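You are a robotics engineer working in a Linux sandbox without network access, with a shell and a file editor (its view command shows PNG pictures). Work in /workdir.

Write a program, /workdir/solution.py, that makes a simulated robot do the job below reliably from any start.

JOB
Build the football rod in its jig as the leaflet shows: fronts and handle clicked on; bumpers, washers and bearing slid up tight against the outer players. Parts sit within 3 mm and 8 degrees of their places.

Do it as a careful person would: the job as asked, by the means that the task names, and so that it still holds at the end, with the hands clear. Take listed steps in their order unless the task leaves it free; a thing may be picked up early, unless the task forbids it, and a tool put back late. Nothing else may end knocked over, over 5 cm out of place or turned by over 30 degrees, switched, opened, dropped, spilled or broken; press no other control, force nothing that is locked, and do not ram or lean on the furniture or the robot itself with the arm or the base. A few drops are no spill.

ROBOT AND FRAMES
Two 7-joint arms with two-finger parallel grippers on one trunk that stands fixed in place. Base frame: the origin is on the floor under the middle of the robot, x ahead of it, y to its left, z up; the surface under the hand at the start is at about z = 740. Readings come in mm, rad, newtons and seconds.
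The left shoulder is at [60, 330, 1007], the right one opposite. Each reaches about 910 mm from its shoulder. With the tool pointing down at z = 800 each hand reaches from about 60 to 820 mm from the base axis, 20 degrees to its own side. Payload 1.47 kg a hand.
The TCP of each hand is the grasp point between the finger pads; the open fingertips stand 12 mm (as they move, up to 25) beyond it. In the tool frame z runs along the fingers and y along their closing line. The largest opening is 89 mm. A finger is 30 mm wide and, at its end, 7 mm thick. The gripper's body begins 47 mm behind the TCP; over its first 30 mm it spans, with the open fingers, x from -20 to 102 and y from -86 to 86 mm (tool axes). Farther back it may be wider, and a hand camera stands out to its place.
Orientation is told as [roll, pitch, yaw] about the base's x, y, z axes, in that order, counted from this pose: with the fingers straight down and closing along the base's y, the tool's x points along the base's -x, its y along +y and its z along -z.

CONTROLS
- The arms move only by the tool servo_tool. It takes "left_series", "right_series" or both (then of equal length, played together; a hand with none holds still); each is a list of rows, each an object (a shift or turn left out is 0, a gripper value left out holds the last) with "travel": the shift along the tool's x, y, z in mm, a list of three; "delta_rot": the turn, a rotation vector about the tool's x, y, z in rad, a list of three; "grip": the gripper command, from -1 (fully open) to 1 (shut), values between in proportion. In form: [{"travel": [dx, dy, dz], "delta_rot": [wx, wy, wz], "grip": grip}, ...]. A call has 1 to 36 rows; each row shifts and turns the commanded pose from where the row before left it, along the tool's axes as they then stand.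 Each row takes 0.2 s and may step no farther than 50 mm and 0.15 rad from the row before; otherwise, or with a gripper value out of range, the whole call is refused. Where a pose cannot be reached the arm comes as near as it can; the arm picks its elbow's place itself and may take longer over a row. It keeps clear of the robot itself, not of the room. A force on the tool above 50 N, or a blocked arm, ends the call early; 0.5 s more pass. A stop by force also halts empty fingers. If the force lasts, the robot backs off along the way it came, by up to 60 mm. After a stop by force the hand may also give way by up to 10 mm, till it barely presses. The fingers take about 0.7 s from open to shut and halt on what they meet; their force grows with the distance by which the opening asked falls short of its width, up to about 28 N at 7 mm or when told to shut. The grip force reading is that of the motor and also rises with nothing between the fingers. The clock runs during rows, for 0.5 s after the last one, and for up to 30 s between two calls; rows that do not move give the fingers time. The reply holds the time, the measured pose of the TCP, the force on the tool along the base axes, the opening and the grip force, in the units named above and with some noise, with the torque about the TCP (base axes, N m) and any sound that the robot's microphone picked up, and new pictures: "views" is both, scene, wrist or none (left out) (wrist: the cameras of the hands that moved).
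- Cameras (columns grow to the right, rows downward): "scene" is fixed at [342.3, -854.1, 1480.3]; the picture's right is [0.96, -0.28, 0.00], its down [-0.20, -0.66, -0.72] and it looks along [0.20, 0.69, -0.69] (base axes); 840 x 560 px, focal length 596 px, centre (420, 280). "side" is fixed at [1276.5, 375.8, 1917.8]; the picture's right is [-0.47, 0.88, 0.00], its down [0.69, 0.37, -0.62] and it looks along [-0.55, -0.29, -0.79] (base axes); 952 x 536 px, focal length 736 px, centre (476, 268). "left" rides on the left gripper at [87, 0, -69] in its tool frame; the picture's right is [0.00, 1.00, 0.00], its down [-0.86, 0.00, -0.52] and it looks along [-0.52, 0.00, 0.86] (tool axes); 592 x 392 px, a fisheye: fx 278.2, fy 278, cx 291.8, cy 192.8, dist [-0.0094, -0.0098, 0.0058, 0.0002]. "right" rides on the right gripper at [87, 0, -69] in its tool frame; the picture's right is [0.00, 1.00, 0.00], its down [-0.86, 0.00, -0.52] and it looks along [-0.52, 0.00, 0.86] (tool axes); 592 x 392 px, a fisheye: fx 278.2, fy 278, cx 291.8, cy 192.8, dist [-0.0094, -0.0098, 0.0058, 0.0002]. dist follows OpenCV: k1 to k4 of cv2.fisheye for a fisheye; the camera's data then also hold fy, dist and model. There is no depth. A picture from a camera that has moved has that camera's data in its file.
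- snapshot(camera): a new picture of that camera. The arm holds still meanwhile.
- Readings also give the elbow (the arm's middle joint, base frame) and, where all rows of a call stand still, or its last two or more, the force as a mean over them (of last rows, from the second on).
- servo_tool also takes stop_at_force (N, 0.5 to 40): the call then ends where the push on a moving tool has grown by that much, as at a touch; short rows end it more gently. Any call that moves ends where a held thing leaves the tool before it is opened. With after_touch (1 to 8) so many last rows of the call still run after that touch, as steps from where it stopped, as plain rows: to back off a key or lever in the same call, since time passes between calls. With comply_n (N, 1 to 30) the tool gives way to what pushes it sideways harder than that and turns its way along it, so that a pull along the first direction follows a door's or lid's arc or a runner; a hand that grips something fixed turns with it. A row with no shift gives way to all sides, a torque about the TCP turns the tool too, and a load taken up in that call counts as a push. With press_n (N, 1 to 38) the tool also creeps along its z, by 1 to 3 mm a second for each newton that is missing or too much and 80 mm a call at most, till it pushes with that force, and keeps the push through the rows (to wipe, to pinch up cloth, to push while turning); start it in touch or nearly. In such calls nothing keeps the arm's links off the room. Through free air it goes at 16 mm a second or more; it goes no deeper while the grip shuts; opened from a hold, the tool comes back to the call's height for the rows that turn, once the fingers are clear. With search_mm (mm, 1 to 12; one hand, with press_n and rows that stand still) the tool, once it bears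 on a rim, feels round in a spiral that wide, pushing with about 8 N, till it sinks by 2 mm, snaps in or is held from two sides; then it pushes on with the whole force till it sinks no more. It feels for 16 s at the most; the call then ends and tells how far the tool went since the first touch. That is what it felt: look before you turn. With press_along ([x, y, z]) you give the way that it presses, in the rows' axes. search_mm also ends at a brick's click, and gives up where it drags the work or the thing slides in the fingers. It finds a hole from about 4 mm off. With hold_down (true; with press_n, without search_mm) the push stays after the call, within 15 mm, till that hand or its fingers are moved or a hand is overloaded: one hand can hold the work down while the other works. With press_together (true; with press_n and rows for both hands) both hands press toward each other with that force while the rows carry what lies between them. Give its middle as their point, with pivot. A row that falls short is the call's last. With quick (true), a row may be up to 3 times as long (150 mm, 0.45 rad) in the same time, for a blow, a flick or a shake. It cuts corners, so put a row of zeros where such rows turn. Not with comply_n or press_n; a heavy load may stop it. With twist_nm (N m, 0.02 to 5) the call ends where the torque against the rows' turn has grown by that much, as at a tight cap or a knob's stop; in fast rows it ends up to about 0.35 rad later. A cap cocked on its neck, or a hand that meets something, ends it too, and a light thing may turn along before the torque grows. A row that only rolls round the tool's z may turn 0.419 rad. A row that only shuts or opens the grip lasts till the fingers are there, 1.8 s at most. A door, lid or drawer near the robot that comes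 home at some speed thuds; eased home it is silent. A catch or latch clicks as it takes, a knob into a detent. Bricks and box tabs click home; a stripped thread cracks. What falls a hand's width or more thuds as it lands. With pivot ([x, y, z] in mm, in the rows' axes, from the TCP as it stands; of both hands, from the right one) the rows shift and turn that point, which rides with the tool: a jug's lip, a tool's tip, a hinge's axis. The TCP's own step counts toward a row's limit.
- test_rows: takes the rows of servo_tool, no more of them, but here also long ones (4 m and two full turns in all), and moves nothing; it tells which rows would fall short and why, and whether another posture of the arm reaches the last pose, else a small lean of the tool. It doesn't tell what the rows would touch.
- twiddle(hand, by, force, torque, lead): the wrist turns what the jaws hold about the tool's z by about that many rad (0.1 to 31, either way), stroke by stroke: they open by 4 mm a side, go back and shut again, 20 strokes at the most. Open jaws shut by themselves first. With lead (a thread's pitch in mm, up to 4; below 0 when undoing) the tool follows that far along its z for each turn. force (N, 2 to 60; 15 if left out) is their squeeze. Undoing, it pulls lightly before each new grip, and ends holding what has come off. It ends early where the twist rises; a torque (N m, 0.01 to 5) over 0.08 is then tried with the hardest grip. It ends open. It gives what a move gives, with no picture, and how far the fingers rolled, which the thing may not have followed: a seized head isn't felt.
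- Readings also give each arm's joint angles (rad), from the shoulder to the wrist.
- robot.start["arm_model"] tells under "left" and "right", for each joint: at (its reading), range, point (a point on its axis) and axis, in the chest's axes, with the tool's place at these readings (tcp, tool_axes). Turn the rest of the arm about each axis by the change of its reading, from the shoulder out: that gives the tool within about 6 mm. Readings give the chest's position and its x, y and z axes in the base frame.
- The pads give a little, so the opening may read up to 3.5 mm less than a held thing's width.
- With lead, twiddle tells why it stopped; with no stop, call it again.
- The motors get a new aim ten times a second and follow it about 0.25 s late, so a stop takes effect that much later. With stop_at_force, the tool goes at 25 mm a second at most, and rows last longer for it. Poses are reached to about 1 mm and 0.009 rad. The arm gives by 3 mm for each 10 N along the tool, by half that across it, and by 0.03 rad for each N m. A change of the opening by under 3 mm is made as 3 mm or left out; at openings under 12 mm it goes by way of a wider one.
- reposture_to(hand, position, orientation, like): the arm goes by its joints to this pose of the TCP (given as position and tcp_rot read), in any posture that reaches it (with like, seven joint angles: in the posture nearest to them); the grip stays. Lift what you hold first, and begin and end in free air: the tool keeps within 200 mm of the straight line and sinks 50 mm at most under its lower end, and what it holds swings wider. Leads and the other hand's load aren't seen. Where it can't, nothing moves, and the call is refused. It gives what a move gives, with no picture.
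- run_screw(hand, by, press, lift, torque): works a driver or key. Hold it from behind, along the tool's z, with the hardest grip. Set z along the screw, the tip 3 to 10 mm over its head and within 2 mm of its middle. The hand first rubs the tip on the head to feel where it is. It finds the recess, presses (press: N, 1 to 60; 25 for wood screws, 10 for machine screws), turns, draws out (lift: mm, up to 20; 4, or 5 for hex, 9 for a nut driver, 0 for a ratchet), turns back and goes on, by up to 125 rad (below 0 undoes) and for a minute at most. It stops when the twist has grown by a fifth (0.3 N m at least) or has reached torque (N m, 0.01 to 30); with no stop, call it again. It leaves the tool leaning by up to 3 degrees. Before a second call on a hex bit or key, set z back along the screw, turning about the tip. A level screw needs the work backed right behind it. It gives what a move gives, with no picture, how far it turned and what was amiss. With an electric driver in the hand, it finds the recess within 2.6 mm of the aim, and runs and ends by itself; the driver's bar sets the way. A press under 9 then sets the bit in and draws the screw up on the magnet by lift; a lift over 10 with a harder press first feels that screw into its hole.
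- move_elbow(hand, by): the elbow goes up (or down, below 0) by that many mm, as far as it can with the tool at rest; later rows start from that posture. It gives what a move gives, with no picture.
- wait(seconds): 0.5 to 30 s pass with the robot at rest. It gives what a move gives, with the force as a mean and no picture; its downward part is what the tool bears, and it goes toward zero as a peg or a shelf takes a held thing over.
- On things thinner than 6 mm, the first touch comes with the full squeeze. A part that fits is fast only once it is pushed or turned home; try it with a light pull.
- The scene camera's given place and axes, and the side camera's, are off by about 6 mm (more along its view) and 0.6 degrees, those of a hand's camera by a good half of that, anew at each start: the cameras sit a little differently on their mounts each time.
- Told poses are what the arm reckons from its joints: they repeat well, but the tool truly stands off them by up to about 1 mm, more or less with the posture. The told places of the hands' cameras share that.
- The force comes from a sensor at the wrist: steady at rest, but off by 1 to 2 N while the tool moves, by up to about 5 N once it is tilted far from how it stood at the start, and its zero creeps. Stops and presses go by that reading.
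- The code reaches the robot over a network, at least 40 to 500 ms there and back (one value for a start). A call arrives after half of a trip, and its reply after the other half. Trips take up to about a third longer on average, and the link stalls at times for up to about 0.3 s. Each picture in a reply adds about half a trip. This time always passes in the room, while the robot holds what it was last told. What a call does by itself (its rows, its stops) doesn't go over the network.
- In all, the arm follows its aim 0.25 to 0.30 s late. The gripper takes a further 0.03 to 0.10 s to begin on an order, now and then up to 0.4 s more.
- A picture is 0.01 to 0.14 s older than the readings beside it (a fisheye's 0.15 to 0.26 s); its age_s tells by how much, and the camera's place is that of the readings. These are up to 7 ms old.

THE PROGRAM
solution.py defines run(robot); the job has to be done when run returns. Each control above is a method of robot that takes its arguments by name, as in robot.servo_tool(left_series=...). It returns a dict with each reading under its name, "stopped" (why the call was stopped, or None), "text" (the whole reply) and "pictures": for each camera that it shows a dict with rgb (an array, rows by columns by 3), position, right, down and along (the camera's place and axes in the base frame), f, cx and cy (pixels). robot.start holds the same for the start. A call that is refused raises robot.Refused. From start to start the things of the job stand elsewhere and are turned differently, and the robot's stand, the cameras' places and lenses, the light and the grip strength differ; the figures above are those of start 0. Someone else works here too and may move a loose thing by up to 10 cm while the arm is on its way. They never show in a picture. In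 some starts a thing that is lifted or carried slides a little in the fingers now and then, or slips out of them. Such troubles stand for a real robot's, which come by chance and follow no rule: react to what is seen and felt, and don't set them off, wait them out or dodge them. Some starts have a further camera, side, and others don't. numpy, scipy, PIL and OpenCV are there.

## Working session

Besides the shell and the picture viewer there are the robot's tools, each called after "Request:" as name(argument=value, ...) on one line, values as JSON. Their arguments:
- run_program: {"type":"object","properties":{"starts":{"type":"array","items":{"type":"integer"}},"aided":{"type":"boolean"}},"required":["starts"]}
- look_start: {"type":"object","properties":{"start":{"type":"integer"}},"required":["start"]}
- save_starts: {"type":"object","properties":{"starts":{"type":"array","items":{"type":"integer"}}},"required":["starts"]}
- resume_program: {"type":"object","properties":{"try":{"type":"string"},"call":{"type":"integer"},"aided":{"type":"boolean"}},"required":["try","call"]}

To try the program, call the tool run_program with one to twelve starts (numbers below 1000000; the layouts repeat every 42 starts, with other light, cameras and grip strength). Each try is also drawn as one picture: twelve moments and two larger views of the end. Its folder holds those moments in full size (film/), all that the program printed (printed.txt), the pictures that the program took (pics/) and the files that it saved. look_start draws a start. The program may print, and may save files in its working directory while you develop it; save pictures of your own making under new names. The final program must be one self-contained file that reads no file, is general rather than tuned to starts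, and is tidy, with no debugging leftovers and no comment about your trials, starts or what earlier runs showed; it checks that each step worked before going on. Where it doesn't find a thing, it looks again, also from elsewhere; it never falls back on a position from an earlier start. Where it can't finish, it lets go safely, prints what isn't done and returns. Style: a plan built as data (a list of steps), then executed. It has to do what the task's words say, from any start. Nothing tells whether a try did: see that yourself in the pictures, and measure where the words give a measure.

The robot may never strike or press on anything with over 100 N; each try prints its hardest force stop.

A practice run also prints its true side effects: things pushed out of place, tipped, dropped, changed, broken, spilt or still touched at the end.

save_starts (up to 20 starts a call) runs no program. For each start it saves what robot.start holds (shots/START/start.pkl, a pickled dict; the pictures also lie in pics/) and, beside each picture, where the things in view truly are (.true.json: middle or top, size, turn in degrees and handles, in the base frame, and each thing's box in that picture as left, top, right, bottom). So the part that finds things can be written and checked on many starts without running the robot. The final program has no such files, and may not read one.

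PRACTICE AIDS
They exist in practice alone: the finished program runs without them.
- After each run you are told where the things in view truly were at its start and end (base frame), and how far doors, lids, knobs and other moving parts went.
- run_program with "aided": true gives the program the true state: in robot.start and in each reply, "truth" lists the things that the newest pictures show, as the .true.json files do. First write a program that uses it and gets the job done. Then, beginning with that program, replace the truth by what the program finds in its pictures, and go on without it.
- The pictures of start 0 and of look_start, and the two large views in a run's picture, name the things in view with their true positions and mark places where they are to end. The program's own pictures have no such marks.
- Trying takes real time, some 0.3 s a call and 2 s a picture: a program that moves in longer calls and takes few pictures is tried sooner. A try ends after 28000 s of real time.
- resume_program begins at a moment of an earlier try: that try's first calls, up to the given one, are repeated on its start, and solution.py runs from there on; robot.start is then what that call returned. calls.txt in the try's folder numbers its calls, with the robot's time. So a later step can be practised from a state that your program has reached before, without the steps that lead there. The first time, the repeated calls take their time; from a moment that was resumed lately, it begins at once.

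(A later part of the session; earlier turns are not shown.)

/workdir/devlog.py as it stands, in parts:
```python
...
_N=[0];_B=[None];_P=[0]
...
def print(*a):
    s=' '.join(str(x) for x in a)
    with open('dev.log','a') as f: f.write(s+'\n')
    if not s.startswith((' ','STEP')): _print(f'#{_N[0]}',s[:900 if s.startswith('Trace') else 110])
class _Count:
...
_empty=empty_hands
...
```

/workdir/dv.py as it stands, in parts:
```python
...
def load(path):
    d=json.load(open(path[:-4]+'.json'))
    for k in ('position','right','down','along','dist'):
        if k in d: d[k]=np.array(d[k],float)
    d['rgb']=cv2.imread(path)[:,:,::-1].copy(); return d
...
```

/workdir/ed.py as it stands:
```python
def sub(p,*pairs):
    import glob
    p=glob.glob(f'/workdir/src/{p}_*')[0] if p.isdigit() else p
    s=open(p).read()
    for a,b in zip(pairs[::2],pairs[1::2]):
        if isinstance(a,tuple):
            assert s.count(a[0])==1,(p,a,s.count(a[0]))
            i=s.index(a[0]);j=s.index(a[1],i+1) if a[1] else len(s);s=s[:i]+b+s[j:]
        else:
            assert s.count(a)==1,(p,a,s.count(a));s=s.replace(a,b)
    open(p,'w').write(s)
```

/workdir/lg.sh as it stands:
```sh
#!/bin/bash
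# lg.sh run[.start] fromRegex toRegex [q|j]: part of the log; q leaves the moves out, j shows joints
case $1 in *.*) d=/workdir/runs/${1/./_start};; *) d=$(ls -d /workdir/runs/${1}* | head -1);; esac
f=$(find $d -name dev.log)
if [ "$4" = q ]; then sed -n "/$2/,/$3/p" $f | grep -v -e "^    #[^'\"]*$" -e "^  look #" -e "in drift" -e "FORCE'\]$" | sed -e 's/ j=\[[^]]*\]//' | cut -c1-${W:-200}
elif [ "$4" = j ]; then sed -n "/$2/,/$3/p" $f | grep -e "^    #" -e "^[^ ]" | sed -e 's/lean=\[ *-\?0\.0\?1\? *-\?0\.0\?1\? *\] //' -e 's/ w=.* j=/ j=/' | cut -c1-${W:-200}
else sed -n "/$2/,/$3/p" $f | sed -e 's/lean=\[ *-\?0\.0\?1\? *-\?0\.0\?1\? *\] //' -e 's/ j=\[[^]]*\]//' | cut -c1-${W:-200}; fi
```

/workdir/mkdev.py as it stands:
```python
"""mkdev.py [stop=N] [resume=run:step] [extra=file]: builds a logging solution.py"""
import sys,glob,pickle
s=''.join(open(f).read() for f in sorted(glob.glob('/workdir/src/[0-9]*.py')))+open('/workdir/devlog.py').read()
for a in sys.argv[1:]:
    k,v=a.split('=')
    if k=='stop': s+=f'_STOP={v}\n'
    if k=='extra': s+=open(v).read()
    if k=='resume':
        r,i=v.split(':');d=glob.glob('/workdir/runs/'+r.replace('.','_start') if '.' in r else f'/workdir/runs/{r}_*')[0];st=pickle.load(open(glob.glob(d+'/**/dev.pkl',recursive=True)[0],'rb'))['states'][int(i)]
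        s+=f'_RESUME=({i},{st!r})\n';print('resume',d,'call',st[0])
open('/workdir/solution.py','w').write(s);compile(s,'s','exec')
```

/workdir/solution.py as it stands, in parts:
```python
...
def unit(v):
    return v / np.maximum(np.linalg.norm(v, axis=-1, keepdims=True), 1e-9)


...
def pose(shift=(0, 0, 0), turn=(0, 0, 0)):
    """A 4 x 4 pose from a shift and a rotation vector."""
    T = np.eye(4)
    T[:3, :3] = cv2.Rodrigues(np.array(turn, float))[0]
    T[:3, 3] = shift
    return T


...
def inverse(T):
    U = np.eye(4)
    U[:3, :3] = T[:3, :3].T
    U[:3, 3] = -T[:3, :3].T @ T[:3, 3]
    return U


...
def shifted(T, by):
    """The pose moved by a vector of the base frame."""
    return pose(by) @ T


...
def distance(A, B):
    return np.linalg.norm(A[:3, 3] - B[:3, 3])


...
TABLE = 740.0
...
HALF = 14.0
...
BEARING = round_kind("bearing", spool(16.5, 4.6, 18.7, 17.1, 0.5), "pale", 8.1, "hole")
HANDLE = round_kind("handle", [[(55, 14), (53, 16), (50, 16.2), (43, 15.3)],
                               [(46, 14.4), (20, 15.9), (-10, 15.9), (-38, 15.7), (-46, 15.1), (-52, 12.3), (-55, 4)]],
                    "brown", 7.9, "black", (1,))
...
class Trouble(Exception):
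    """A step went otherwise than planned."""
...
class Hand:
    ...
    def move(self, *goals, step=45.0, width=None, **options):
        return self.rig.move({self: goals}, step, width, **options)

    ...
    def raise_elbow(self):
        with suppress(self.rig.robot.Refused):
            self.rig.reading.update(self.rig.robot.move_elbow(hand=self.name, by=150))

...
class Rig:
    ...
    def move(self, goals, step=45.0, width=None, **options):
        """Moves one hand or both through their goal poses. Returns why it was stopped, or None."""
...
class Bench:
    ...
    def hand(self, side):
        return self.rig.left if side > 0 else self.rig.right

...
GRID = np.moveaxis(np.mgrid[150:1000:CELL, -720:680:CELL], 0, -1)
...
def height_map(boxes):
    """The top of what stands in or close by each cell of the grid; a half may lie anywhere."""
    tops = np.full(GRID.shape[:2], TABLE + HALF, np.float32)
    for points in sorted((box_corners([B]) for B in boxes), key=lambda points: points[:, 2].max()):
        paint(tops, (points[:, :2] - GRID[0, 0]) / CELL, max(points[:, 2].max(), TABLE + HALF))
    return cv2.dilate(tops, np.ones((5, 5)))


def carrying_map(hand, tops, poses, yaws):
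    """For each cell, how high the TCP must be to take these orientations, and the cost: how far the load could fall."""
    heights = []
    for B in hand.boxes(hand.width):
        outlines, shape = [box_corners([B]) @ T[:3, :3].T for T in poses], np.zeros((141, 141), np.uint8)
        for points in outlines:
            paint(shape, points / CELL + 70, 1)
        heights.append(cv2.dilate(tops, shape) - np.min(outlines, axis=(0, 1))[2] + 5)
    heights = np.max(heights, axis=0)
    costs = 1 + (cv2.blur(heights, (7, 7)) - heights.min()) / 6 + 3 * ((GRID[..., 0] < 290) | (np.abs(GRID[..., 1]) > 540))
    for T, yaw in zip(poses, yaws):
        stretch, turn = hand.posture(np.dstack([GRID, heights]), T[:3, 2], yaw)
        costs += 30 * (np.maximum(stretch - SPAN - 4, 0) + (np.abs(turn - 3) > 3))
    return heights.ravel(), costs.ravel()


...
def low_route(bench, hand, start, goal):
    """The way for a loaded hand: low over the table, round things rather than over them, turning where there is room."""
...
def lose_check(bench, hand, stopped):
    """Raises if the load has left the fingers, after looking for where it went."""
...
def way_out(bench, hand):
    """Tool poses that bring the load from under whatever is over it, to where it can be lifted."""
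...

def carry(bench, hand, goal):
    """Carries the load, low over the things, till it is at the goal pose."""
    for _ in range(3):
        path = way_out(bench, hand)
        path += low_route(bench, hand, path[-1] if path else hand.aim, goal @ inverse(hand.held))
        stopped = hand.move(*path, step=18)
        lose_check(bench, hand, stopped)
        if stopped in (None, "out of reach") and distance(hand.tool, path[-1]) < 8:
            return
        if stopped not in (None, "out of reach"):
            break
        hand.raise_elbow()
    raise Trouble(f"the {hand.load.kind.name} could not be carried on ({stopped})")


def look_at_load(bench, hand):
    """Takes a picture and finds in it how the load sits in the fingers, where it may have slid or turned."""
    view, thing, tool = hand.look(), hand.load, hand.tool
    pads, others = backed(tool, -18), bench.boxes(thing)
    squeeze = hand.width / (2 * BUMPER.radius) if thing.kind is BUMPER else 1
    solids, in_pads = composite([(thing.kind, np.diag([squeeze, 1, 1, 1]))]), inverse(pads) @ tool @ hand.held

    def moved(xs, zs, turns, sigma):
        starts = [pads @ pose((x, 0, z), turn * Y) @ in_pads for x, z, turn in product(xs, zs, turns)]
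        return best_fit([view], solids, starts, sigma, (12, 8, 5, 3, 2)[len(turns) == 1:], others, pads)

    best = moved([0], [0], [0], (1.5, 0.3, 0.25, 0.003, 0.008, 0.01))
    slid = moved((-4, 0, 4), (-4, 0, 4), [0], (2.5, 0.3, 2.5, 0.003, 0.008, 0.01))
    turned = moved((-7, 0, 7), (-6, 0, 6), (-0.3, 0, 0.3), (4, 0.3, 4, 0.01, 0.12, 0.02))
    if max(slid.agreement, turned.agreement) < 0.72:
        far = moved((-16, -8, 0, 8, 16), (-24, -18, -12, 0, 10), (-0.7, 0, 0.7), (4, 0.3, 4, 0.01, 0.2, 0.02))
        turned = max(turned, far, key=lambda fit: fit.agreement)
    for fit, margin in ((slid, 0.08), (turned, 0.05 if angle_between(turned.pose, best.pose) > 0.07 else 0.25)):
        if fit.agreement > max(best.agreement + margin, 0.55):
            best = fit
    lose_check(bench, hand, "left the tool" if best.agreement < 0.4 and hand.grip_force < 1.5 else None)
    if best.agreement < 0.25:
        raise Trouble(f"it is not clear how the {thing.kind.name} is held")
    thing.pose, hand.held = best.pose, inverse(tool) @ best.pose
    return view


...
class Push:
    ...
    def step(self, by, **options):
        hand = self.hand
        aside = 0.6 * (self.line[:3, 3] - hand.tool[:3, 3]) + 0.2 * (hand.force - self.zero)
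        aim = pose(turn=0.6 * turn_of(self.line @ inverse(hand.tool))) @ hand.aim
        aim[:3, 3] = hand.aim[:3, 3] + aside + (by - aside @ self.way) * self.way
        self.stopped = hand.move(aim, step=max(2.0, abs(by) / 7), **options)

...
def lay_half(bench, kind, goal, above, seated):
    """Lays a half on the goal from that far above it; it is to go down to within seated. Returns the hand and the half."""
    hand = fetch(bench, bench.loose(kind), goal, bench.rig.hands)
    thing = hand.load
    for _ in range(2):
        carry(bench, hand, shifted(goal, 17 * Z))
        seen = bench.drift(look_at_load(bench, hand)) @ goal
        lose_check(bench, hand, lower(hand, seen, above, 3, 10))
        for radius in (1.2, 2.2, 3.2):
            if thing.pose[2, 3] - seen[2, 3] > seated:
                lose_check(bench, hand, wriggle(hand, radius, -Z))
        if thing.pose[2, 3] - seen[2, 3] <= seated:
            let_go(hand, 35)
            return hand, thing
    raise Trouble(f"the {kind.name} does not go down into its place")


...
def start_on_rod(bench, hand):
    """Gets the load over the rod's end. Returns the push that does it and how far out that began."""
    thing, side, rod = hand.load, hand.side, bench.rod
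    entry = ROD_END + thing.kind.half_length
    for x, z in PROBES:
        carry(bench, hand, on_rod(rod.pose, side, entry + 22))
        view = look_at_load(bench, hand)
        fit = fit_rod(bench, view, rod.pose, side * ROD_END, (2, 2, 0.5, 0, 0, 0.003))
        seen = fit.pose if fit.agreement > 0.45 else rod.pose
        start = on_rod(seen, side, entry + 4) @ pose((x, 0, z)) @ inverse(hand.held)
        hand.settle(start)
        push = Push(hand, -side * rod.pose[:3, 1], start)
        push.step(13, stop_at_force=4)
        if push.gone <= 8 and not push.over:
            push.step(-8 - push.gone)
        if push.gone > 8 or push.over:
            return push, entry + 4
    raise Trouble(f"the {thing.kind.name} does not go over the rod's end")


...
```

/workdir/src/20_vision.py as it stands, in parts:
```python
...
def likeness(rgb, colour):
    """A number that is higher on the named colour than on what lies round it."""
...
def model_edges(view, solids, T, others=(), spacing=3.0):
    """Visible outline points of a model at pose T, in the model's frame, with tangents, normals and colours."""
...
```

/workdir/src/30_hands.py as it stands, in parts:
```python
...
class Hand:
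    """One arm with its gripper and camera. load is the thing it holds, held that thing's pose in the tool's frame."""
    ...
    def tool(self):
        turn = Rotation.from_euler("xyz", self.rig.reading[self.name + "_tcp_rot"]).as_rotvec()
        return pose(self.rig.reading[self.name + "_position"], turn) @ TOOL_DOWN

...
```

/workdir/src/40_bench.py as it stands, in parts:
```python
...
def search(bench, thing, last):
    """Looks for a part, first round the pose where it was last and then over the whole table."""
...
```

```bash
cd /workdir && cat > e3.py <<'E'
from ed import sub
sub('20',
'''            "brown": lambda: -9 * np.hypot(red - 0.115, yellow - 0.07),
''','',
('def paleness(','def model_edges('),
'''def membership(rgb, colour):
    """1 on what is brown, or else pale (grey or white), and 0 on other colours."""
    r, g, b = np.moveaxis(rgb, -1, 0)
    total = r + g + b + 25
    red, yellow = (r - g) / total, (g - b) / total
    if colour == "brown":
        limits = [(red - 0.035) / 0.03, (0.2 - red) / 0.04, (red - yellow + 0.03) / 0.03]
    else:
        limits = 2 * [(0.17 - np.abs(red + yellow - 0.03)) / 0.06, (total - 60) / 50]
    return np.clip(limits, 0, 1).prod(0)


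def contrast(inside, outside, colour):
    """How much an edge looks like the border of that colour. Glossy and pale things, and holes in them, show any change."""
    if colour not in ("metal", "brown", "pale", "hole"):
        return likeness(inside, colour) - likeness(outside, colour)
    change = np.hypot(contrast(inside, outside, "light"), contrast(inside, outside, "warm"))
    return change if colour == "metal" else np.minimum(1.6 * change, 1) * membership(outside if colour == "hole" else inside, colour)


''')
E
python e3.py; cat > st.py <<'E'
"""st.py runs: spread of fit agreements and errors"""
import re,sys,glob,collections,numpy as np
D=collections.defaultdict(list)
for r in sys.argv[1:]:
  for f in sorted(glob.glob(f'/workdir/runs/{r}_*/dev.log')):
    s=f.split('/')[-2].replace('_start','.')
    for l in open(f):
        e=re.search(r'err \[([^\]]*)\]',l);e=np.abs(np.array(e[1].split(),float)).max() if e else np.nan
        if m:=re.match(r'  fit (\w+) in (\w+) a=([\d.]+)',l): D[m[2]+' '+m[1]].append((float(m[3]),e,s))
        elif m:=re.match(r'  look_at_load: \[([^\]]*)\].*?\] (\w+) at',l): D['load '+m[2]].append((max(map(float,m[1].split())),e,s))
        elif m:=re.match(r'  gap_of: (\S+) best (\S+)',l): D['gap_of'].append((float(m[2]),e,s))
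        elif m:=re.match(r'  find_hole: \[\s*(\S+)',l): D['hole'].append((float(m[1]),0,s))
for k,v in sorted(D.items()):
    v.sort();print(f'{k:20}n={len(v):3} med {v[len(v)//2][0]:.2f} low',*[f'{a:.2f}({s})' for a,e,s in v[:4]],'| err',*[f'{e:.1f}({s})' for a,e,s in sorted((x for x in v if x[0]>.45 and x[1]==x[1]),key=lambda x:-x[1])[:3]])
E
python st.py 021
```

```text
check_half back     n= 18 med 0.75 low 0.67(021.8) 0.69(021.1) 0.70(021.9) 0.71(021.0) | err 2.0(021.9) 1.6(021.9) 1.4(021.1)
check_half front    n= 18 med 0.86 low 0.80(021.0) 0.81(021.12) 0.84(021.6) 0.85(021.9) | err 1.5(021.1) 1.4(021.6) 1.3(021.1)
drift jig           n=144 med 0.96 low 0.73(021.6) 0.74(021.8) 0.78(021.6) 0.78(021.6) | err
find_jig jig        n=  6 med 0.94 low 0.83(021.1) 0.83(021.9) 0.89(021.6) 0.94(021.8) | err
fit_rod rod         n= 90 med 0.89 low 0.42(021.12) 0.50(021.12) 0.54(021.0) 0.57(021.6) | err 4.5(021.12) 2.8(021.12) 2.8(021.1)
gap_of              n= 48 med 0.94 low 0.80(021.8) 0.81(021.9) 0.81(021.9) 0.81(021.9) | err 2.6(021.0) 2.5(021.6) 2.5(021.1)
hole                n= 36 med 0.83 low 0.41(021.12) 0.57(021.0) 0.58(021.1) 0.58(021.9) | err 0.0(021.0) 0.0(021.1) 0.0(021.9)
load back           n= 18 med 0.78 low 0.66(021.8) 0.73(021.1) 0.73(021.9) 0.74(021.8) | err 3.6(021.9) 3.5(021.9) 2.5(021.8)
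load bearing        n= 12 med 0.86 low 0.61(021.12) 0.63(021.12) 0.64(021.12) 0.66(021.12) | err 1.7(021.8) 1.5(021.12) 1.2(021.12)
load bumper         n= 16 med 0.92 low 0.77(021.8) 0.85(021.1) 0.87(021.8) 0.88(021.9) | err 2.0(021.12) 1.6(021.8) 1.5(021.0)
load front          n= 18 med 0.79 low 0.73(021.6) 0.74(021.12) 0.75(021.12) 0.76(021.0) | err 0.9(021.6) 0.9(021.8) 0.8(021.0)
load handle         n=  7 med 0.78 low 0.71(021.9) 0.76(021.12) 0.77(021.6) 0.78(021.1) | err 1.6(021.9) 1.1(021.6) 1.1(021.0)
load washer         n= 13 med 0.78 low 0.59(021.1) 0.66(021.8) 0.72(021.9) 0.73(021.6) | err 3.0(021.8) 2.8(021.8) 2.6(021.1)
refit back          n= 28 med 0.84 low 0.00(021.0) 0.02(021.1) 0.35(021.1) 0.75(021.12) | err 1.7(021.9) 1.5(021.8) 1.5(021.8)
refit bearing       n=  6 med 0.86 low 0.76(021.6) 0.85(021.0) 0.86(021.9) 0.86(021.8) | err 1.5(021.8) 1.4(021.9) 1.2(021.0)
refit bumper        n= 16 med 0.90 low 0.63(021.8) 0.77(021.1) 0.79(021.0) 0.82(021.6) | err 1.7(021.9) 1.4(021.1) 1.2(021.6)
refit front         n= 21 med 0.90 low 0.78(021.6) 0.84(021.0) 0.85(021.6) 0.85(021.1) | err 1.3(021.6) 1.0(021.1) 0.8(021.6)
refit handle        n=  9 med 0.57 low 0.32(021.8) 0.40(021.8) 0.44(021.8) 0.48(021.12) | err 4.2(021.8) 2.4(021.9) 1.8(021.1)
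refit washer        n= 13 med 0.92 low 0.78(021.8) 0.82(021.12) 0.83(021.8) 0.84(021.6) | err 1.7(021.8) 1.4(021.9) 1.1(021.1)
spot_players back   n= 18 med 0.91 low 0.80(021.12) 0.83(021.6) 0.84(021.9) 0.86(021.0) | err 2.6(021.6) 2.5(021.1) 2.4(021.1)
spot_players front  n= 18 med 0.90 low 0.72(021.6) 0.75(021.0) 0.82(021.9) 0.82(021.1) | err 2.1(021.12) 2.0(021.6) 1.5(021.6)
```

```bash
cd /workdir && W=200 ./lg.sh 021.12 "STEP 17" "STEP 18" q | head -30;  W=200 ./lg.sh 021.12 "STEP 17" "STEP 18" | grep -E "^    #" | sed -n 8,26p; grep STEP runs/021_start12/dev.log | awk '{print $2,$(NF-2),$(NF-1)}' | tr '\n' ';'
```

```text
STEP 17 slide the bearing on after call 468 t=910 cpu=87
  plan_grasp: right bearing [693.  82.] cost 1.01 tool [ 0. -8. 14.] [ 0.5 -0.   0. ] yaw -1.6 open 44.0
  fit bearing in refit a=0.89/94 d=[0.6 0.6 0. ] [-0.  -0.   0.3] at [693.4  82.7 767. ] truth [693.0, 82.0, 767.0] yaw -177.0 tilt 90 err [0.4 0.7 0. ]
  look_at_load: [0.53 0.61 0.61 0.59] in tool [ 0.5 -0.  16.4] bearing at [ 595.8 -384.1  795.6] x[1.   0.01 0.  ] y[-0.01  1.   -0.  ] truth [596.0, -385.0, 796.0] yaw 180.0 tilt 90 err [-0.2  0.9 -0
  fit rod in fit_rod a=0.91/146 d=[-2.7  2.3 -0.2] [-0.  0. -0.] at [595.7  27.3 796.2] truth [596.0, 26.0, 796.0] yaw 180.0 tilt 90 err [-0.3  1.3  0.2]
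  look_at_load: [0.58 0.62 0.61 0.64] in tool [-0.3 -0.  16.4] bearing at [ 596.2 -384.   796.8] x[ 1. -0. -0.] y[0.   1.   0.01] truth [596.0, -384.0, 798.0] yaw 173.0 tilt 91 err [ 0.2 -0.  -1.2] (9
  fit rod in fit_rod a=0.90/145 d=[ 0.5  2.4 -0.3] [-0. -0. -0.] at [596.4  27.4 796.2] truth [596.0, 26.0, 796.0] yaw 180.0 tilt 90 err [0.4 1.4 0.2]
  look_at_load: [0.62 0.65 0.66 0.64] in tool [ 0.1  0.  16.3] bearing at [ 595.9 -383.5  796.5] x[ 1.  0. -0.] y[-0.  1.  0.] truth [596.0, -384.0, 798.0] yaw 174.0 tilt 90 err [-0.1  0.5 -1.5] (9s)
  fit rod in fit_rod a=0.93/149 d=[ 0.3 -0.2 -0.2] [-0. -0. -0.] at [596.2  24.8 796.2] truth [596.0, 24.0, 796.0] yaw 180.0 tilt 90 err [0.2 0.8 0.2]
  look_at_load: [0.58 0.63 0.62 0.59] in tool [-0.3  0.1 16.3] bearing at [ 596.6 -383.6  796.8] x[ 1.  0. -0.] y[-0.  1.  0.] truth [596.0, -384.0, 798.0] yaw 177.0 tilt 90 err [ 0.6  0.4 -1.2] (9s)
  fit rod in fit_rod a=0.93/145 d=[ 3.3  2.1 -0.3] [-0. -0. -0.] at [596.9  27.1 796.2] truth [596.0, 26.0, 796.0] yaw 180.0 tilt 90 err [0.9 1.1 0.2]
  look_at_load: [0.62 0.66 0.64 0.64] in tool [-0.1  0.  16.3] bearing at [ 596.5 -383.3  797.1] x[1.   0.01 0.  ] y[-0.01  1.   -0.  ] truth [597.0, -384.0, 798.0] yaw 179.0 tilt 90 err [-0.5  0.7 -0
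  fit rod in fit_rod a=0.91/149 d=[ 1.6 -0.1 -0.3] [-0. -0. -0.] at [597.4  24.9 796.2] truth [596.0, 24.0, 796.0] yaw -180.0 tilt 90 err [1.4 0.9 0.2]
  gap_of: -0.0 best 0.94 n=1 truth [595.0, -112.0, 796.0] yaw 173.0 tilt 91 err [0.9 0.  0.4]
STEP 18 click the handle on after call 563 t=1104 cpu=133
    #477 931s r n=36  p=[689.8 -320.6 791.8] yaw=-1.57 lean=[0.5  0.01] w=38.2 g=27.3 F=[0.2 0.8 -1.0] 
    #478 934s r n=13  p=[595.9 -392.4 809.8] yaw=-1.57 lean=[0.5  0.01] w=38.2 g=27.7 F=[0.6 0.7 -1.0] 
    #480 946s r n=1  p=[595.9 -372.5 810.3] yaw=-1.58 lean=[ 0.5 -0. ] w=38.2 g=27.6 F=[0.6 0.1 -1.2] 
    #481 946s r n=1  p=[596.1 -371.3 810.1] yaw=-1.58 lean=[0.5 0. ] w=38.2 g=27.4 F=[0.8 1.1 -1.0] 
    #482 948s r n=7 saf p=[596.4 -364.8 809.9] yaw=-1.58 lean=[0.5 0. ] w=38.2 g=28.2 F=[0.7 0.0 -2.4] ['stopped in row 7 (right hand): FORCE']
    #483 951s r n=8  p=[596.5 -379.7 810.9] yaw=-1.58 lean=[0.51 0.  ] w=38.2 g=27.5 F=[0.3 0.5 -1.0] 
    #484 953s r n=6  p=[596.2 -391.7 811.3] yaw=-1.58 lean=[0.51 0.  ] w=38.2 g=27.5 F=[0.7 0.5 -1.1] 
    #486 964s r n=1  p=[596.4 -370.7 808.9] yaw=-1.58 lean=[0.5 0. ] w=38.2 g=27.3 F=[0.8 0.7 -0.9] 
    #487 966s r n=7 saf p=[596.9 -363.5 809.0] yaw=-1.58 lean=[ 0.5 -0. ] w=38.2 g=27.6 F=[0.7 1.6 -0.5] ['stopped in row 7 (right hand): FORCE']
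    #488 968s r n=8  p=[596.6 -380.2 808.4] yaw=-1.57 lean=[0.51 0.01] w=38.2 g=27.7 F=[0.7 0.5 -1.2] 
    #489 970s r n=6  p=[596.0 -391.5 810.8] yaw=-1.57 lean=[0.51 0.01] w=38.2 g=27.5 F=[0.5 0.6 -1.1] 
    #491 980s r n=1  p=[596.5 -375.0 811.9] yaw=-1.57 lean=[0.51 0.01] w=37.4 g=27.0 F=[0.8 0.4 -1.2] 
    #492 981s r n=1  p=[596.3 -373.1 813.1] yaw=-1.57 lean=[0.51 0.01] w=37.4 g=27.8 F=[0.8 0.9 -1.1] 
    #493 982s r n=1  p=[596.3 -373.2 811.9] yaw=-1.57 lean=[0.51 0.01] w=37.4 g=27.2 F=[0.8 0.4 -1.1] 
    #494 983s r n=1  p=[596.6 -374.1 812.0] yaw=-1.57 lean=[0.51 0.01] w=37.4 g=27.4 F=[0.8 0.6 -1.1] 
    #495 985s r n=7 saf p=[596.1 -365.6 811.0] yaw=-1.57 lean=[0.5 0. ] w=37.4 g=27.4 F=[0.6 -0.3 -3.0] ['stopped in row 7 (right hand): FORCE']
    #496 988s r n=8  p=[596.3 -382.2 812.9] yaw=-1.57 lean=[0.5 0. ] w=37.4 g=27.3 F=[0.9 0.7 -0.9] 
    #497 990s r n=6  p=[596.6 -391.2 811.2] yaw=-1.57 lean=[0.5 0. ] w=37.4 g=27.1 F=[0.7 0.8 -0.7] 
    #499 1000s r n=1  p=[599.6 -371.8 811.2] yaw=-1.58 lean=[0.5 0. ] w=37.4 g=27.7 F=[0.6 0.3 -1.1] 
0 0 t=0;1 0 t=0;2 11 t=22;3 23 t=44;4 30 t=65;5 36 t=75;6 41 t=85;7 58 t=124;8 78 t=168;9 94 t=201;10 116 t=234;11 161 t=307;12 204 t=395;13 245 t=484;14 286 t=564;15 369 t=717;16 401 t=772;17 468 t=910;18 563 t=1104;19 595 t=1158;20 599 t=1163;
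```

```bash
cd /workdir && cat > e3.py <<'E'
from ed import sub
sub('60','''        push.step(13, stop_at_force=4)
        if push.gone <= 8''','''        push.step(13, stop_at_force=9 if thing.kind in (BEARING, HANDLE) else 4)
        if push.gone <= 8''',
"carry(bench, hand, shifted(goal, 17 * Z))","carry(bench, hand, shifted(goal, 21 * Z))")
sub('40',"np.min(outlines, axis=(0, 1))[2] + 5)","np.min(outlines, axis=(0, 1))[2] + 9)",
"tops = np.full(GRID.shape[:2], TABLE + HALF, np.float32)","tops = np.full(GRID.shape[:2], TABLE + 10, np.float32)",
"max(points[:, 2].max(), TABLE + HALF))","max(points[:, 2].max(), TABLE + 10))",
"a half may lie anywhere","something flat may lie anywhere")
sub('50',('def carry(','def look_at_load('),'''def carry(bench, hand, goal):
    """Carries the load, low over the things, till it is at the goal pose. Where it catches, it has slid in the fingers."""
    for _ in range(3):
        path, free = way_out(bench, hand), hand.force
        path += low_route(bench, hand, path[-1] if path else hand.aim, goal @ inverse(hand.held))
        stopped = hand.move(*path, step=18)
        lose_check(bench, hand, stopped)
        if stopped in (None, "out of reach") and distance(hand.tool, path[-1]) < 8 and np.linalg.norm(hand.force - free) < 8:
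            return
        if stopped == "out of reach":
            hand.raise_elbow()
        else:
            lose_check(bench, hand, hand.move(shifted(hand.tool, 6 * unit(hand.force - free) + 15 * Z), step=8))
            look_at_load(bench, hand)
    raise Trouble(f"the {hand.load.kind.name} could not be carried on ({stopped})")


''')
E
python e3.py; for d in runs/021_*; do echo $d $(stat -c %y $d/calls.txt $d/solution.py $d/pics/000_left.png $d/dev.log| cut -c12-19); done
```

```text
runs/021_start0 00:00:00 16:14:14 00:00:00 16:36:15
runs/021_start1 00:00:00 16:14:29 00:00:00 16:37:38
runs/021_start12 00:00:00 16:14:14 00:00:00 16:41:37
runs/021_start6 00:00:00 16:14:12 00:00:00 16:32:25
runs/021_start8 00:00:00 16:14:31 00:00:00 17:30:01
runs/021_start9 00:00:00 16:14:14 00:00:00 16:32:24
```

```bash
cd /workdir && cat > x_fault.py <<'E'

import random as _random
_FAULTS={'washer':2,'bearing':1,'handle':1,'bumper':1}
_DONE=set();_move=Hand.move;_STEP=[None,0]
class _Budget(BaseException): pass
def _fmove(self,*goals,**k):
    fr=_sys._getframe(1)
    if fr.f_code.co_name=='carry' and k.get('step')==18 and len(goals)>8 and _FAULTS.get(self.load.kind.name,0)>0 and _STEP[0] not in _DONE and fr.f_back.f_code.co_name in('start_on_rod','lay_half'):
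        rnd=_random.Random(str(self.tool.round(1)));_FAULTS[self.load.kind.name]-=1;_DONE.add(_STEP[0])
        n=rnd.randrange(1,len(goals)-1);s=_move(self,*goals[:n],**k)
        if s and s!='out of reach': return s
        _move(self,*goals[n:n+2],step=18,width=self.width+8);print(f'  FAULT {self.load.kind.name} at {self.load.pose[:3,3].round()}')
        return 'the held thing left the tool'
    return _move(self,*goals,**k)
Hand.move=_fmove
_look2=Hand.look
def _blook(self):
    if _N[0]-_STEP[1]>330: raise _Budget()
    return _look2(self)
Hand.look=_blook
_perform2=perform
def perform(bench,step):
    _STEP[:]=step.name,_N[0]
    try: r=_perform2(bench,step)
    except _Budget:
        print('GAVE UP '+step.name);r=False;_STEP[1]=_N[0];_empty(bench)
    return r or step.action in(fit_ring,click_handle) and 'see that' not in step.name and 'handle' not in step.name
E
sed -i "s/if not s.startswith((' ','STEP')): _print(f'#{_N\[0\]}',s\[:900 if s.startswith('Trace') else 110\])/if not s.startswith((' ','STEP')): _print(f'#{_N[0]}',s[:900] if s.startswith('Trace') else s.split(': ')[-1][:70])/" devlog.py && grep -n "_print(f" devlog.py && python mkdev.py extra=x_fault.py
```

```text
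10:    if not s.startswith((' ','STEP')): _print(f'#{_N[0]}',s[:900] if s.startswith('Trace') else s.split(': ')[-1][:70])
```

Request:
run_program(starts=[10,11,13,14,15,16,17,18], aided=true)

```text
start 10: the program ran to its end; ended at 1112 s after 570 calls; force stops 0; side effects: none; picture: runs/022_start10/film.png
truly, at the start (base frame, mm): player back middle [643.0, -372.0, 747.0], turned 150.0 degrees; player back middle [560.0, -366.0, 747.0], turned 2.0 degrees; player back middle [346.0, -409.0, 747.0], turned 70.0 degrees; football rod middle [728.0, -36.0, 772.0], turned 178.0 degrees; rod washer middle [644.0, 156.0, 764.0], turned -179.0 degrees; rod bumper middle [645.0, 106.0, 763.0], turned -179.0 degrees; rod bumper middle [646.0, 41.0, 763.0], turned -179.0 degrees; rod washer middle [647.0, -9.0, 764.0], turned -179.0 degrees; rod bearing middle [648.0, -64.0, 767.0], turned -179.0 degrees; player front middle [538.0, 257.0, 747.0], turned 91.0 degrees; player front middle [561.0, 389.0, 747.0], turned -2.0 degrees; player front middle [434.0, 471.0, 747.0], turned -97.0 degrees; rod handle middle [650.0, -179.0, 764.0], turned -179.0 degrees; fittings rack middle [647.0, -34.0, 749.0], turned -89.0 degrees; rod rest middle [728.0, -36.0, 756.0], turned -92.0 degrees
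truly, at the end (base frame, mm): player back middle [532.0, -14.0, 789.0], turned -90.0 degrees; player back middle [532.0, 170.0, 789.0], turned -90.0 degrees; player back middle [532.0, -200.0, 789.0], turned -90.0 degrees; football rod middle [546.0, -125.0, 796.0], turned 180.0 degrees; rod washer middle [645.0, 135.0, 756.0], turned 73.0 degrees; rod bumper middle [546.0, 199.0, 795.0], turned 0.0 degrees; rod bumper middle [546.0, -230.0, 795.0], turned 179.0 degrees; rod washer middle [545.0, 214.0, 795.0], turned 0.0 degrees; rod bearing middle [546.0, -260.0, 795.0], turned -180.0 degrees; player front middle [532.0, 170.0, 803.0], turned -90.0 degrees; player front middle [532.0, -15.0, 803.0], turned -90.0 degrees; player front middle [532.0, -200.0, 803.0], turned -89.0 degrees; rod handle middle [546.0, -490.0, 795.0], turned 180.0 degrees
#233 the bumper slipped out of the fingers
#321 the washer slipped out of the fingers
#334 the washer slipped out of the fingers
#366 no washer can be taken hold of
#372 no washer can be taken hold of
#378 no washer can be taken hold of
#396 the fingers shut on 0 mm, not on the washer
#402 no washer can be taken hold of
#408 no washer can be taken hold of
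#414 no washer can be taken hold of
#420 no washer can be taken hold of
#426 no washer can be taken hold of
#432 no washer can be taken hold of
#448 the bearing slipped out of the fingers
#525 the handle slipped out of the fingers
#570 The football rod is built.

start 11: the program ran to its end; ended at 732 s after 442 calls; force stops 0; side effects: none; picture: runs/022_start11/film.png
truly, at the start (base frame, mm): player back middle [444.0, -352.0, 747.0], turned -140.0 degrees; player back middle [647.0, -390.0, 747.0], turned 131.0 degrees; player back middle [338.0, -140.0, 747.0], turned 46.0 degrees; football rod middle [724.0, -17.0, 772.0], turned -179.0 degrees; rod washer middle [655.0, 163.0, 764.0], turned -178.0 degrees; rod bumper middle [656.0, 113.0, 763.0], turned -178.0 degrees; rod bumper middle [658.0, 48.0, 763.0], turned -178.0 degrees; rod washer middle [659.0, -2.0, 764.0], turned -178.0 degrees; rod bearing middle [661.0, -57.0, 767.0], turned -178.0 degrees; player front middle [722.0, 274.0, 747.0], turned 94.0 degrees; player front middle [510.0, 367.0, 747.0], turned -134.0 degrees; player front middle [647.0, 419.0, 747.0], turned 69.0 degrees; rod handle middle [664.0, -172.0, 764.0], turned -178.0 degrees; fittings rack middle [659.0, -27.0, 749.0], turned -88.0 degrees
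truly, at the end (base frame, mm): player back middle [532.0, 35.0, 789.0], turned -90.0 degrees; player back middle [532.0, -150.0, 789.0], turned -90.0 degrees; player back middle [532.0, 220.0, 789.0], turned -90.0 degrees; football rod middle [546.0, -76.0, 796.0], turned -180.0 degrees; rod washer middle [655.0, 163.0, 764.0], turned -179.0 degrees; rod bumper middle [390.0, 242.0, 754.0], turned 32.0 degrees; rod bumper middle [545.0, 250.0, 795.0], turned -180.0 degrees; rod washer middle [659.0, -2.0, 764.0], turned -179.0 degrees; rod bearing middle [661.0, -57.0, 767.0], turned -179.0 degrees; player front middle [532.0, 220.0, 803.0], turned -89.0 degrees; player front middle [532.0, -150.0, 803.0], turned -90.0 degrees; player front middle [532.0, 35.0, 803.0], turned -90.0 degrees; rod handle middle [664.0, -172.0, 764.0], turned -179.0 degrees; fittings rack middle [659.0, -27.0, 749.0], turned -89.0 degrees; rod rest middle [724.0, -17.0, 756.0], turned -89.0 degrees
ried on (out of reach)
#344 the left hand did not arrive (out of reach)
#346 the left hand did not arrive (out of reach)
#348 the left hand did not arrive (out of reach)
#350 the left hand did not arrive (out of reach)
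#352 the left hand did not arrive (out of reach)
#354 the left hand did not arrive (out of reach)
#356 the left hand did not arrive (out of reach)
#358 the left hand did not arrive (out of reach)
#360 the left hand did not arrive (out of reach)
#362 the left hand did not arrive (out of reach)
#364 the left hand did not arrive (out of reach)
#366 the left hand did not arrive (out of reach)
#368 the left hand did not arrive (out of reach)
#370 the left hand did not arrive (out of reach)
#372 the left hand did not arrive (out of reach)
#374 the left hand did not arrive (out of reach)
#376 the left hand did not arrive (out of reach)
#378 the left hand did not arrive (out of reach)
#380 the left hand did not arrive (out of reach)
#382 the left hand did not arrive (out of reach)
#384 the left hand did not arrive (out of reach)
#386 the left hand did not arrive (out of reach)
#388 the left hand did not arrive (out of reach)
#390 the left hand did not arrive (out of reach)
#392 the left hand did not arrive (out of reach)
#394 the left hand did not arrive (out of reach)
#396 the left hand did not arrive (out of reach)
#398 the left hand did not arrive (out of reach)
#400 the left hand did not arrive (out of reach)
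#402 the left hand did not arrive (out of reach)
#404 the left hand did not arrive (out of reach)
#406 the left hand did not arrive (out of reach)
#408 the left hand did not arrive (out of reach)
#410 the left hand did not arrive (out of reach)
#412 the left hand did not arrive (out of reach)
#414 the left hand did not arrive (out of reach)
#416 the left hand did not arrive (out of reach)
#418 the left hand did not arrive (out of reach)
#420 the left hand did not arrive (out of reach)
#422 the left hand did not arrive (out of reach)
#424 the left hand did not arrive (out of reach)
#426 the left hand did not arrive (out of reach)
#428 the left hand did not arrive (out of reach)
#430 the left hand did not arrive (out of reach)
#432 the left hand did not arrive (out of reach)
#434 the left hand did not arrive (out of reach)
#436 the left hand did not arrive (out of reach)
#438 the left hand did not arrive (out of reach)
#440 the left hand did not arrive (out of reach)
#442 click the handle on; see that the right side is still tight; see that

start 13: the program ran to its end; ended at 2069 s after 992 calls; force stops 0; side effects: none; picture: runs/022_start13/film.png
truly, at the start (base frame, mm): player back middle [459.0, -147.0, 747.0], turned -119.0 degrees; player back middle [659.0, -264.0, 747.0], turned 178.0 degrees; player back middle [576.0, -271.0, 747.0], turned -23.0 degrees; football rod middle [790.0, 100.0, 772.0], turned 179.0 degrees; rod washer middle [698.0, 219.0, 764.0], turned -178.0 degrees; rod bumper middle [699.0, 169.0, 763.0], turned -178.0 degrees; rod bumper middle [701.0, 104.0, 763.0], turned -178.0 degrees; rod washer middle [702.0, 54.0, 764.0], turned -178.0 degrees; rod bearing middle [704.0, -1.0, 767.0], turned -178.0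 degrees; player front middle [613.0, 488.0, 747.0], turned 105.0 degrees; player front middle [643.0, 580.0, 747.0], turned -118.0 degrees; player front middle [556.0, 382.0, 747.0], turned 57.0 degrees; rod handle middle [707.0, -116.0, 764.0], turned -178.0 degrees; fittings rack middle [702.0, 29.0, 749.0], turned -88.0 degrees
truly, at the end (base frame, mm): player back middle [582.0, 270.0, 789.0], turned -90.0 degrees; player back middle [582.0, -100.0, 789.0], turned -90.0 degrees; player back middle [582.0, 85.0, 789.0], turned -90.0 degrees; football rod middle [596.0, -24.0, 796.0], turned 180.0 degrees; rod washer middle [596.0, 315.0, 795.0], turned 0.0 degrees; rod bumper middle [596.0, -129.0, 795.0], turned -180.0 degrees; rod bumper middle [596.0, 300.0, 795.0], turned -180.0 degrees; rod washer middle [749.0, -102.0, 756.0], turned 8.0 degrees; rod bearing middle [596.0, -158.0, 795.0], turned 180.0 degrees; player front middle [582.0, 270.0, 803.0], turned -90.0 degrees; player front middle [582.0, 85.0, 803.0], turned -90.0 degrees; player front middle [582.0, -100.0, 803.0], turned -90.0 degrees; rod handle middle [596.0, -389.0, 795.0], turned 180.0 degrees
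truly, parts that move: air scrubber filter door turns from 0 (shut) to 110 (open) degrees: 0 at the start, 0 to 0 on the way, 0 at the end
#343 a bumper is nowhere to be seen
#360 the bumper slipped out of the fingers
#548 the washer slipped out of the fingers
#595 the washer slipped out of the fingers
#601 no washer can be taken hold of
#607 no washer can be taken hold of
#613 no washer can be taken hold of
#619 no washer can be taken hold of
#629 no washer can be taken hold of
#635 no washer can be taken hold of
#641 no washer can be taken hold of
#647 no washer can be taken hold of
#653 no washer can be taken hold of
#822 a bearing is nowhere to be seen
#953 the handle slipped out of the fingers
#992 The football rod is built.

start 14: the program ran to its end; ended at 1636 s after 805 calls; force stops 0; side effects: none; picture: runs/022_start14/film.png
truly, at the start (base frame, mm): player back middle [410.0, -169.0, 747.0], turned -111.0 degrees; player back middle [519.0, -278.0, 747.0], turned -70.0 degrees; player back middle [434.0, -423.0, 747.0], turned 38.0 degrees; football rod middle [723.0, 31.0, 772.0], turned -180.0 degrees; rod washer middle [657.0, 193.0, 764.0], turned 177.0 degrees; rod bumper middle [654.0, 143.0, 763.0], turned 177.0 degrees; rod bumper middle [651.0, 78.0, 763.0], turned 177.0 degrees; rod washer middle [648.0, 28.0, 764.0], turned 177.0 degrees; rod bearing middle [645.0, -27.0, 767.0], turned 177.0 degrees; player front middle [334.0, 409.0, 747.0], turned -50.0 degrees; player front middle [396.0, 241.0, 747.0], turned 160.0 degrees; player front middle [585.0, 485.0, 747.0], turned -135.0 degrees; rod handle middle [639.0, -141.0, 764.0], turned 177.0 degrees; fittings rack middle [646.0, 3.0, 749.0], turned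 -93.0 degrees; rod rest middle [723.0, 31.0, 756.0], turned -90.0 degrees
truly, at the end (base frame, mm): player back middle [532.0, 270.0, 789.0], turned -90.0 degrees; player back middle [532.0, -100.0, 789.0], turned -90.0 degrees; player back middle [532.0, 85.0, 789.0], turned -90.0 degrees; football rod middle [546.0, -24.0, 796.0], turned 180.0 degrees; rod washer middle [546.0, 315.0, 795.0], turned -180.0 degrees; rod bumper middle [546.0, 300.0, 795.0], turned 180.0 degrees; rod bumper middle [546.0, -129.0, 795.0], turned 176.0 degrees; rod washer middle [546.0, -144.0, 795.0], turned 0.0 degrees; rod bearing middle [546.0, -162.0, 795.0], turned 0.0 degrees; player front middle [532.0, -100.0, 803.0], turned -89.0 degrees; player front middle [532.0, 85.0, 803.0], turned -90.0 degrees; player front middle [532.0, 270.0, 803.0], turned -90.0 degrees; rod handle middle [547.0, -389.0, 795.0], turned 0.0 degrees
truly, parts that move: air scrubber filter door turns from 0 (shut) to 110 (open) degrees: 0 at the start, 0 to 0 on the way, 0 at the end
#271 the bumper slipped out of the fingers
#366 the washer slipped out of the fingers
#408 the washer slipped out of the fingers
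#610 a bearing is nowhere to be seen
#765 the handle slipped out of the fingers
#805 The football rod is built.

start 15: the program ran to its end; ended at 1441 s after 709 calls; force stops 0; side effects: none; picture: runs/022_start15/film.png
truly, at the start (base frame, mm): player back middle [516.0, -200.0, 747.0], turned -99.0 degrees; player back middle [433.0, -342.0, 747.0], turned -14.0 degrees; player back middle [583.0, -360.0, 747.0], turned 104.0 degrees; football rod middle [787.0, 43.0, 772.0], turned 178.0 degrees; rod washer middle [712.0, 240.0, 764.0], turned 178.0 degrees; rod bumper middle [710.0, 190.0, 763.0], turned 178.0 degrees; rod bumper middle [708.0, 125.0, 763.0], turned 178.0 degrees; rod washer middle [706.0, 75.0, 764.0], turned 178.0 degrees; rod bearing middle [705.0, 20.0, 767.0], turned 178.0 degrees; player front middle [719.0, 546.0, 747.0], turned 47.0 degrees; player front middle [378.0, 360.0, 747.0], turned -53.0 degrees; player front middle [668.0, 386.0, 747.0], turned 25.0 degrees; rod handle middle [701.0, -95.0, 764.0], turned 178.0 degrees; fittings rack middle [704.0, 50.0, 749.0], turned -92.0 degrees
truly, at the end (base frame, mm): player back middle [581.0, 271.0, 789.0], turned -90.0 degrees; player back middle [582.0, 86.0, 789.0], turned -90.0 degrees; player back middle [582.0, -99.0, 789.0], turned -90.0 degrees; football rod middle [596.0, -24.0, 796.0], turned 0.0 degrees; rod washer middle [595.0, 315.0, 795.0], turned 0.0 degrees; rod bumper middle [595.0, 300.0, 795.0], turned 180.0 degrees; rod bumper middle [596.0, -129.0, 795.0], turned -180.0 degrees; rod washer middle [734.0, -89.0, 755.0], turned -1.0 degrees; rod bearing middle [597.0, -158.0, 795.0], turned -1.0 degrees; player front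 middle [581.0, 271.0, 803.0], turned -90.0 degrees; player front middle [582.0, -99.0, 803.0], turned -90.0 degrees; player front middle [582.0, 86.0, 803.0], turned -90.0 degrees; rod handle middle [597.0, -389.0, 795.0], turned 0.0 degrees
truly, parts that move: air scrubber filter door turns from 0 (shut) to 110 (open) degrees: 0 at the start, 0 to 0 on the way, 0 at the end
#58 the back slipped out of the fingers
#86 the back slipped out of the fingers
#98 the back slipped out of the fingers
#207 the front slipped out of the fingers
#251 the front slipped out of the fingers
#294 the bumper slipped out of the fingers
#360 the bumper slipped out of the fingers
#427 the washer slipped out of the fingers
#467 the washer slipped out of the fingers
#473 no washer can be taken hold of
#479 no washer can be taken hold of
#485 no washer can be taken hold of
#491 no washer can be taken hold of
#497 no washer can be taken hold of
#503 no washer can be taken hold of
#509 no washer can be taken hold of
#515 no washer can be taken hold of
#521 no washer can be taken hold of
#535 the bearing slipped out of the fingers
#652 the handle slipped out of the fingers
#664 the handle slipped out of the fingers
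#709 The football rod is built.

start 16: the program ran to its end; ended at 1095 s after 603 calls; force stops 0; side effects: none; picture: runs/022_start16/film.png
truly, at the start (base frame, mm): player back middle [429.0, -297.0, 747.0], turned -139.0 degrees; player back middle [672.0, -297.0, 747.0], turned 69.0 degrees; player back middle [540.0, -374.0, 747.0], turned -155.0 degrees; football rod middle [785.0, 2.0, 772.0], turned 177.0 degrees; rod washer middle [714.0, 191.0, 764.0], turned 176.0 degrees; rod bumper middle [711.0, 141.0, 763.0], turned 176.0 degrees; rod bumper middle [706.0, 77.0, 763.0], turned 176.0 degrees; rod washer middle [703.0, 27.0, 764.0], turned 176.0 degrees; rod bearing middle [699.0, -28.0, 767.0], turned 176.0 degrees; player front middle [710.0, 334.0, 747.0], turned 176.0 degrees; player front middle [531.0, 376.0, 747.0], turned 66.0 degrees; player front middle [610.0, 461.0, 747.0], turned 86.0 degrees; rod handle middle [690.0, -143.0, 764.0], turned 176.0 degrees; fittings rack middle [700.0, 2.0, 749.0], turned -94.0 degrees
truly, at the end (base frame, mm): player back middle [582.0, 221.0, 789.0], turned -90.0 degrees; player back middle [582.0, -149.0, 789.0], turned -90.0 degrees; player back middle [582.0, 36.0, 789.0], turned -90.0 degrees; football rod middle [596.0, -74.0, 796.0], turned 180.0 degrees; rod washer middle [595.0, 265.0, 795.0], turned -180.0 degrees; rod bumper middle [597.0, -179.0, 795.0], turned 2.0 degrees; rod bumper middle [595.0, 251.0, 795.0], turned 180.0 degrees; rod washer middle [597.0, -194.0, 795.0], turned 0.0 degrees; rod bearing middle [597.0, -212.0, 795.0], turned 0.0 degrees; player front middle [582.0, 36.0, 803.0], turned -90.0 degrees; player front middle [582.0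, -150.0, 803.0], turned -89.0 degrees; player front middle [582.0, 221.0, 803.0], turned -90.0 degrees; rod handle middle [597.0, -439.0, 795.0], turned -180.0 degrees
truly, parts that move: air scrubber filter door turns from 0 (shut) to 110 (open) degrees: 0 at the start, 0 to 0 on the way, 0 at the end
#72 the back slipped out of the fingers
#259 the bumper slipped out of the fingers
#373 the washer slipped out of the fingers
#427 the washer slipped out of the fingers
#482 the bearing slipped out of the fingers
#567 the handle slipped out of the fingers
#603 The football rod is built.

start 17: the program ran to its end; ended at 2809 s after 1176 calls; force stops 0; side effects: none; picture: runs/022_start17/film.png
truly, at the start (base frame, mm): player back middle [403.0, -158.0, 747.0], turned 46.0 degrees; player back middle [485.0, -330.0, 747.0], turned -81.0 degrees; player back middle [559.0, -512.0, 747.0], turned -46.0 degrees; football rod middle [733.0, -65.0, 772.0], turned -179.0 degrees; rod washer middle [673.0, 65.0, 764.0], turned 179.0 degrees; rod bumper middle [672.0, 15.0, 763.0], turned 179.0 degrees; rod bumper middle [670.0, -50.0, 763.0], turned 179.0 degrees; rod washer middle [669.0, -100.0, 764.0], turned 179.0 degrees; rod bearing middle [668.0, -155.0, 767.0], turned 179.0 degrees; player front middle [370.0, 184.0, 747.0], turned 21.0 degrees; player front middle [564.0, 381.0, 747.0], turned 12.0 degrees; player front middle [639.0, 245.0, 747.0], turned 12.0 degrees; rod handle middle [665.0, -270.0, 764.0], turned 179.0 degrees
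truly, at the end (base frame, mm): player back middle [532.0, 171.0, 789.0], turned -90.0 degrees; player back middle [532.0, -14.0, 789.0], turned -90.0 degrees; player back middle [532.0, -199.0, 789.0], turned -90.0 degrees; football rod middle [546.0, -124.0, 796.0], turned 180.0 degrees; rod washer middle [546.0, 216.0, 795.0], turned 0.0 degrees; rod bumper middle [546.0, 200.0, 795.0], turned 0.0 degrees; rod bumper middle [546.0, -229.0, 795.0], turned 180.0 degrees; rod washer middle [546.0, -244.0, 795.0], turned 0.0 degrees; rod bearing middle [968.0, -404.0, 759.0], turned -179.0 degrees; player front middle [532.0, -200.0, 803.0], turned -89.0 degrees; player front middle [532.0, -15.0, 803.0], turned -89.0 degrees; player front middle [532.0, 171.0, 803.0], turned -90.0 degrees; rod handle middle [546.0, -489.0, 795.0], turned 0.0 degrees
truly, parts that move: air scrubber filter door turns from 0 (shut) to 110 (open) degrees: 0 at the start, 0 to 0 on the way, 0 at the end
#227 the bumper slipped out of the fingers
#331 the washer slipped out of the fingers
#380 the washer slipped out of the fingers
#386 no washer can be taken hold of
#609 a bearing is nowhere to be seen
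#778 a bearing is nowhere to be seen
#780 GAVE UP slide the bearing on
#797 the handle slipped out of the fingers
#805 the handle is not where it was
#1006 a bearing is nowhere to be seen
#1173 GAVE UP see that the right side is still tight
#1176 see that the right side is still tight; see that the left side is stil

start 18: the program ran to its end; ended at 2013 s after 985 calls; force stops 0; side effects: none; picture: runs/022_start18/film.png
truly, at the start (base frame, mm): player back middle [467.0, -114.0, 747.0], turned 28.0 degrees; player back middle [611.0, -223.0, 747.0], turned -145.0 degrees; player back middle [618.0, -347.0, 747.0], turned 90.0 degrees; football rod middle [790.0, 54.0, 772.0], turned -179.0 degrees; rod washer middle [709.0, 210.0, 764.0], turned -178.0 degrees; rod bumper middle [711.0, 160.0, 763.0], turned -178.0 degrees; rod bumper middle [713.0, 95.0, 763.0], turned -178.0 degrees; rod washer middle [716.0, 45.0, 764.0], turned -178.0 degrees; rod bearing middle [718.0, -10.0, 767.0], turned -178.0 degrees; player front middle [493.0, 421.0, 747.0], turned -133.0 degrees; player front middle [760.0, 501.0, 747.0], turned 67.0 degrees; player front middle [361.0, 508.0, 747.0], turned 127.0 degrees; rod handle middle [723.0, -124.0, 764.0], turned -178.0 degrees
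truly, at the end (base frame, mm): player back middle [582.0, 85.0, 789.0], turned -90.0 degrees; player back middle [582.0, 270.0, 789.0], turned -90.0 degrees; player back middle [582.0, -100.0, 789.0], turned -90.0 degrees; football rod middle [596.0, -25.0, 796.0], turned 180.0 degrees; rod washer middle [596.0, -137.0, 795.0], turned -179.0 degrees; rod bumper middle [744.0, 190.0, 754.0], turned 169.0 degrees; rod bumper middle [596.0, 299.0, 795.0], turned 180.0 degrees; rod washer middle [596.0, 314.0, 795.0], turned 180.0 degrees; rod bearing middle [596.0, -156.0, 796.0], turned 180.0 degrees; player front middle [582.0, -100.0, 803.0], turned -89.0 degrees; player front middle [582.0, 270.0, 803.0], turned -89.0 degrees; player front middle [582.0, 85.0, 803.0], turned -90.0 degrees; rod handle middle [595.0, -390.0, 795.0], turned 180.0 degrees
truly, parts that move: air scrubber filter door turns from 0 (shut) to 110 (open) degrees: 0 at the start, 0 to 0 on the way, 0 at the end
#163 the front is not where it was
#354 a bumper is nowhere to be seen
#505 a bumper is nowhere to be seen
#629 a bumper is nowhere to be seen
#719 GAVE UP slide the right bumper on
#732 the washer slipped out of the fingers
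#809 the washer slipped out of the fingers
#853 the bearing slipped out of the fingers
#855 the bearing is not where it was
#928 the handle slipped out of the fingers
#985 The football rod is built.
```

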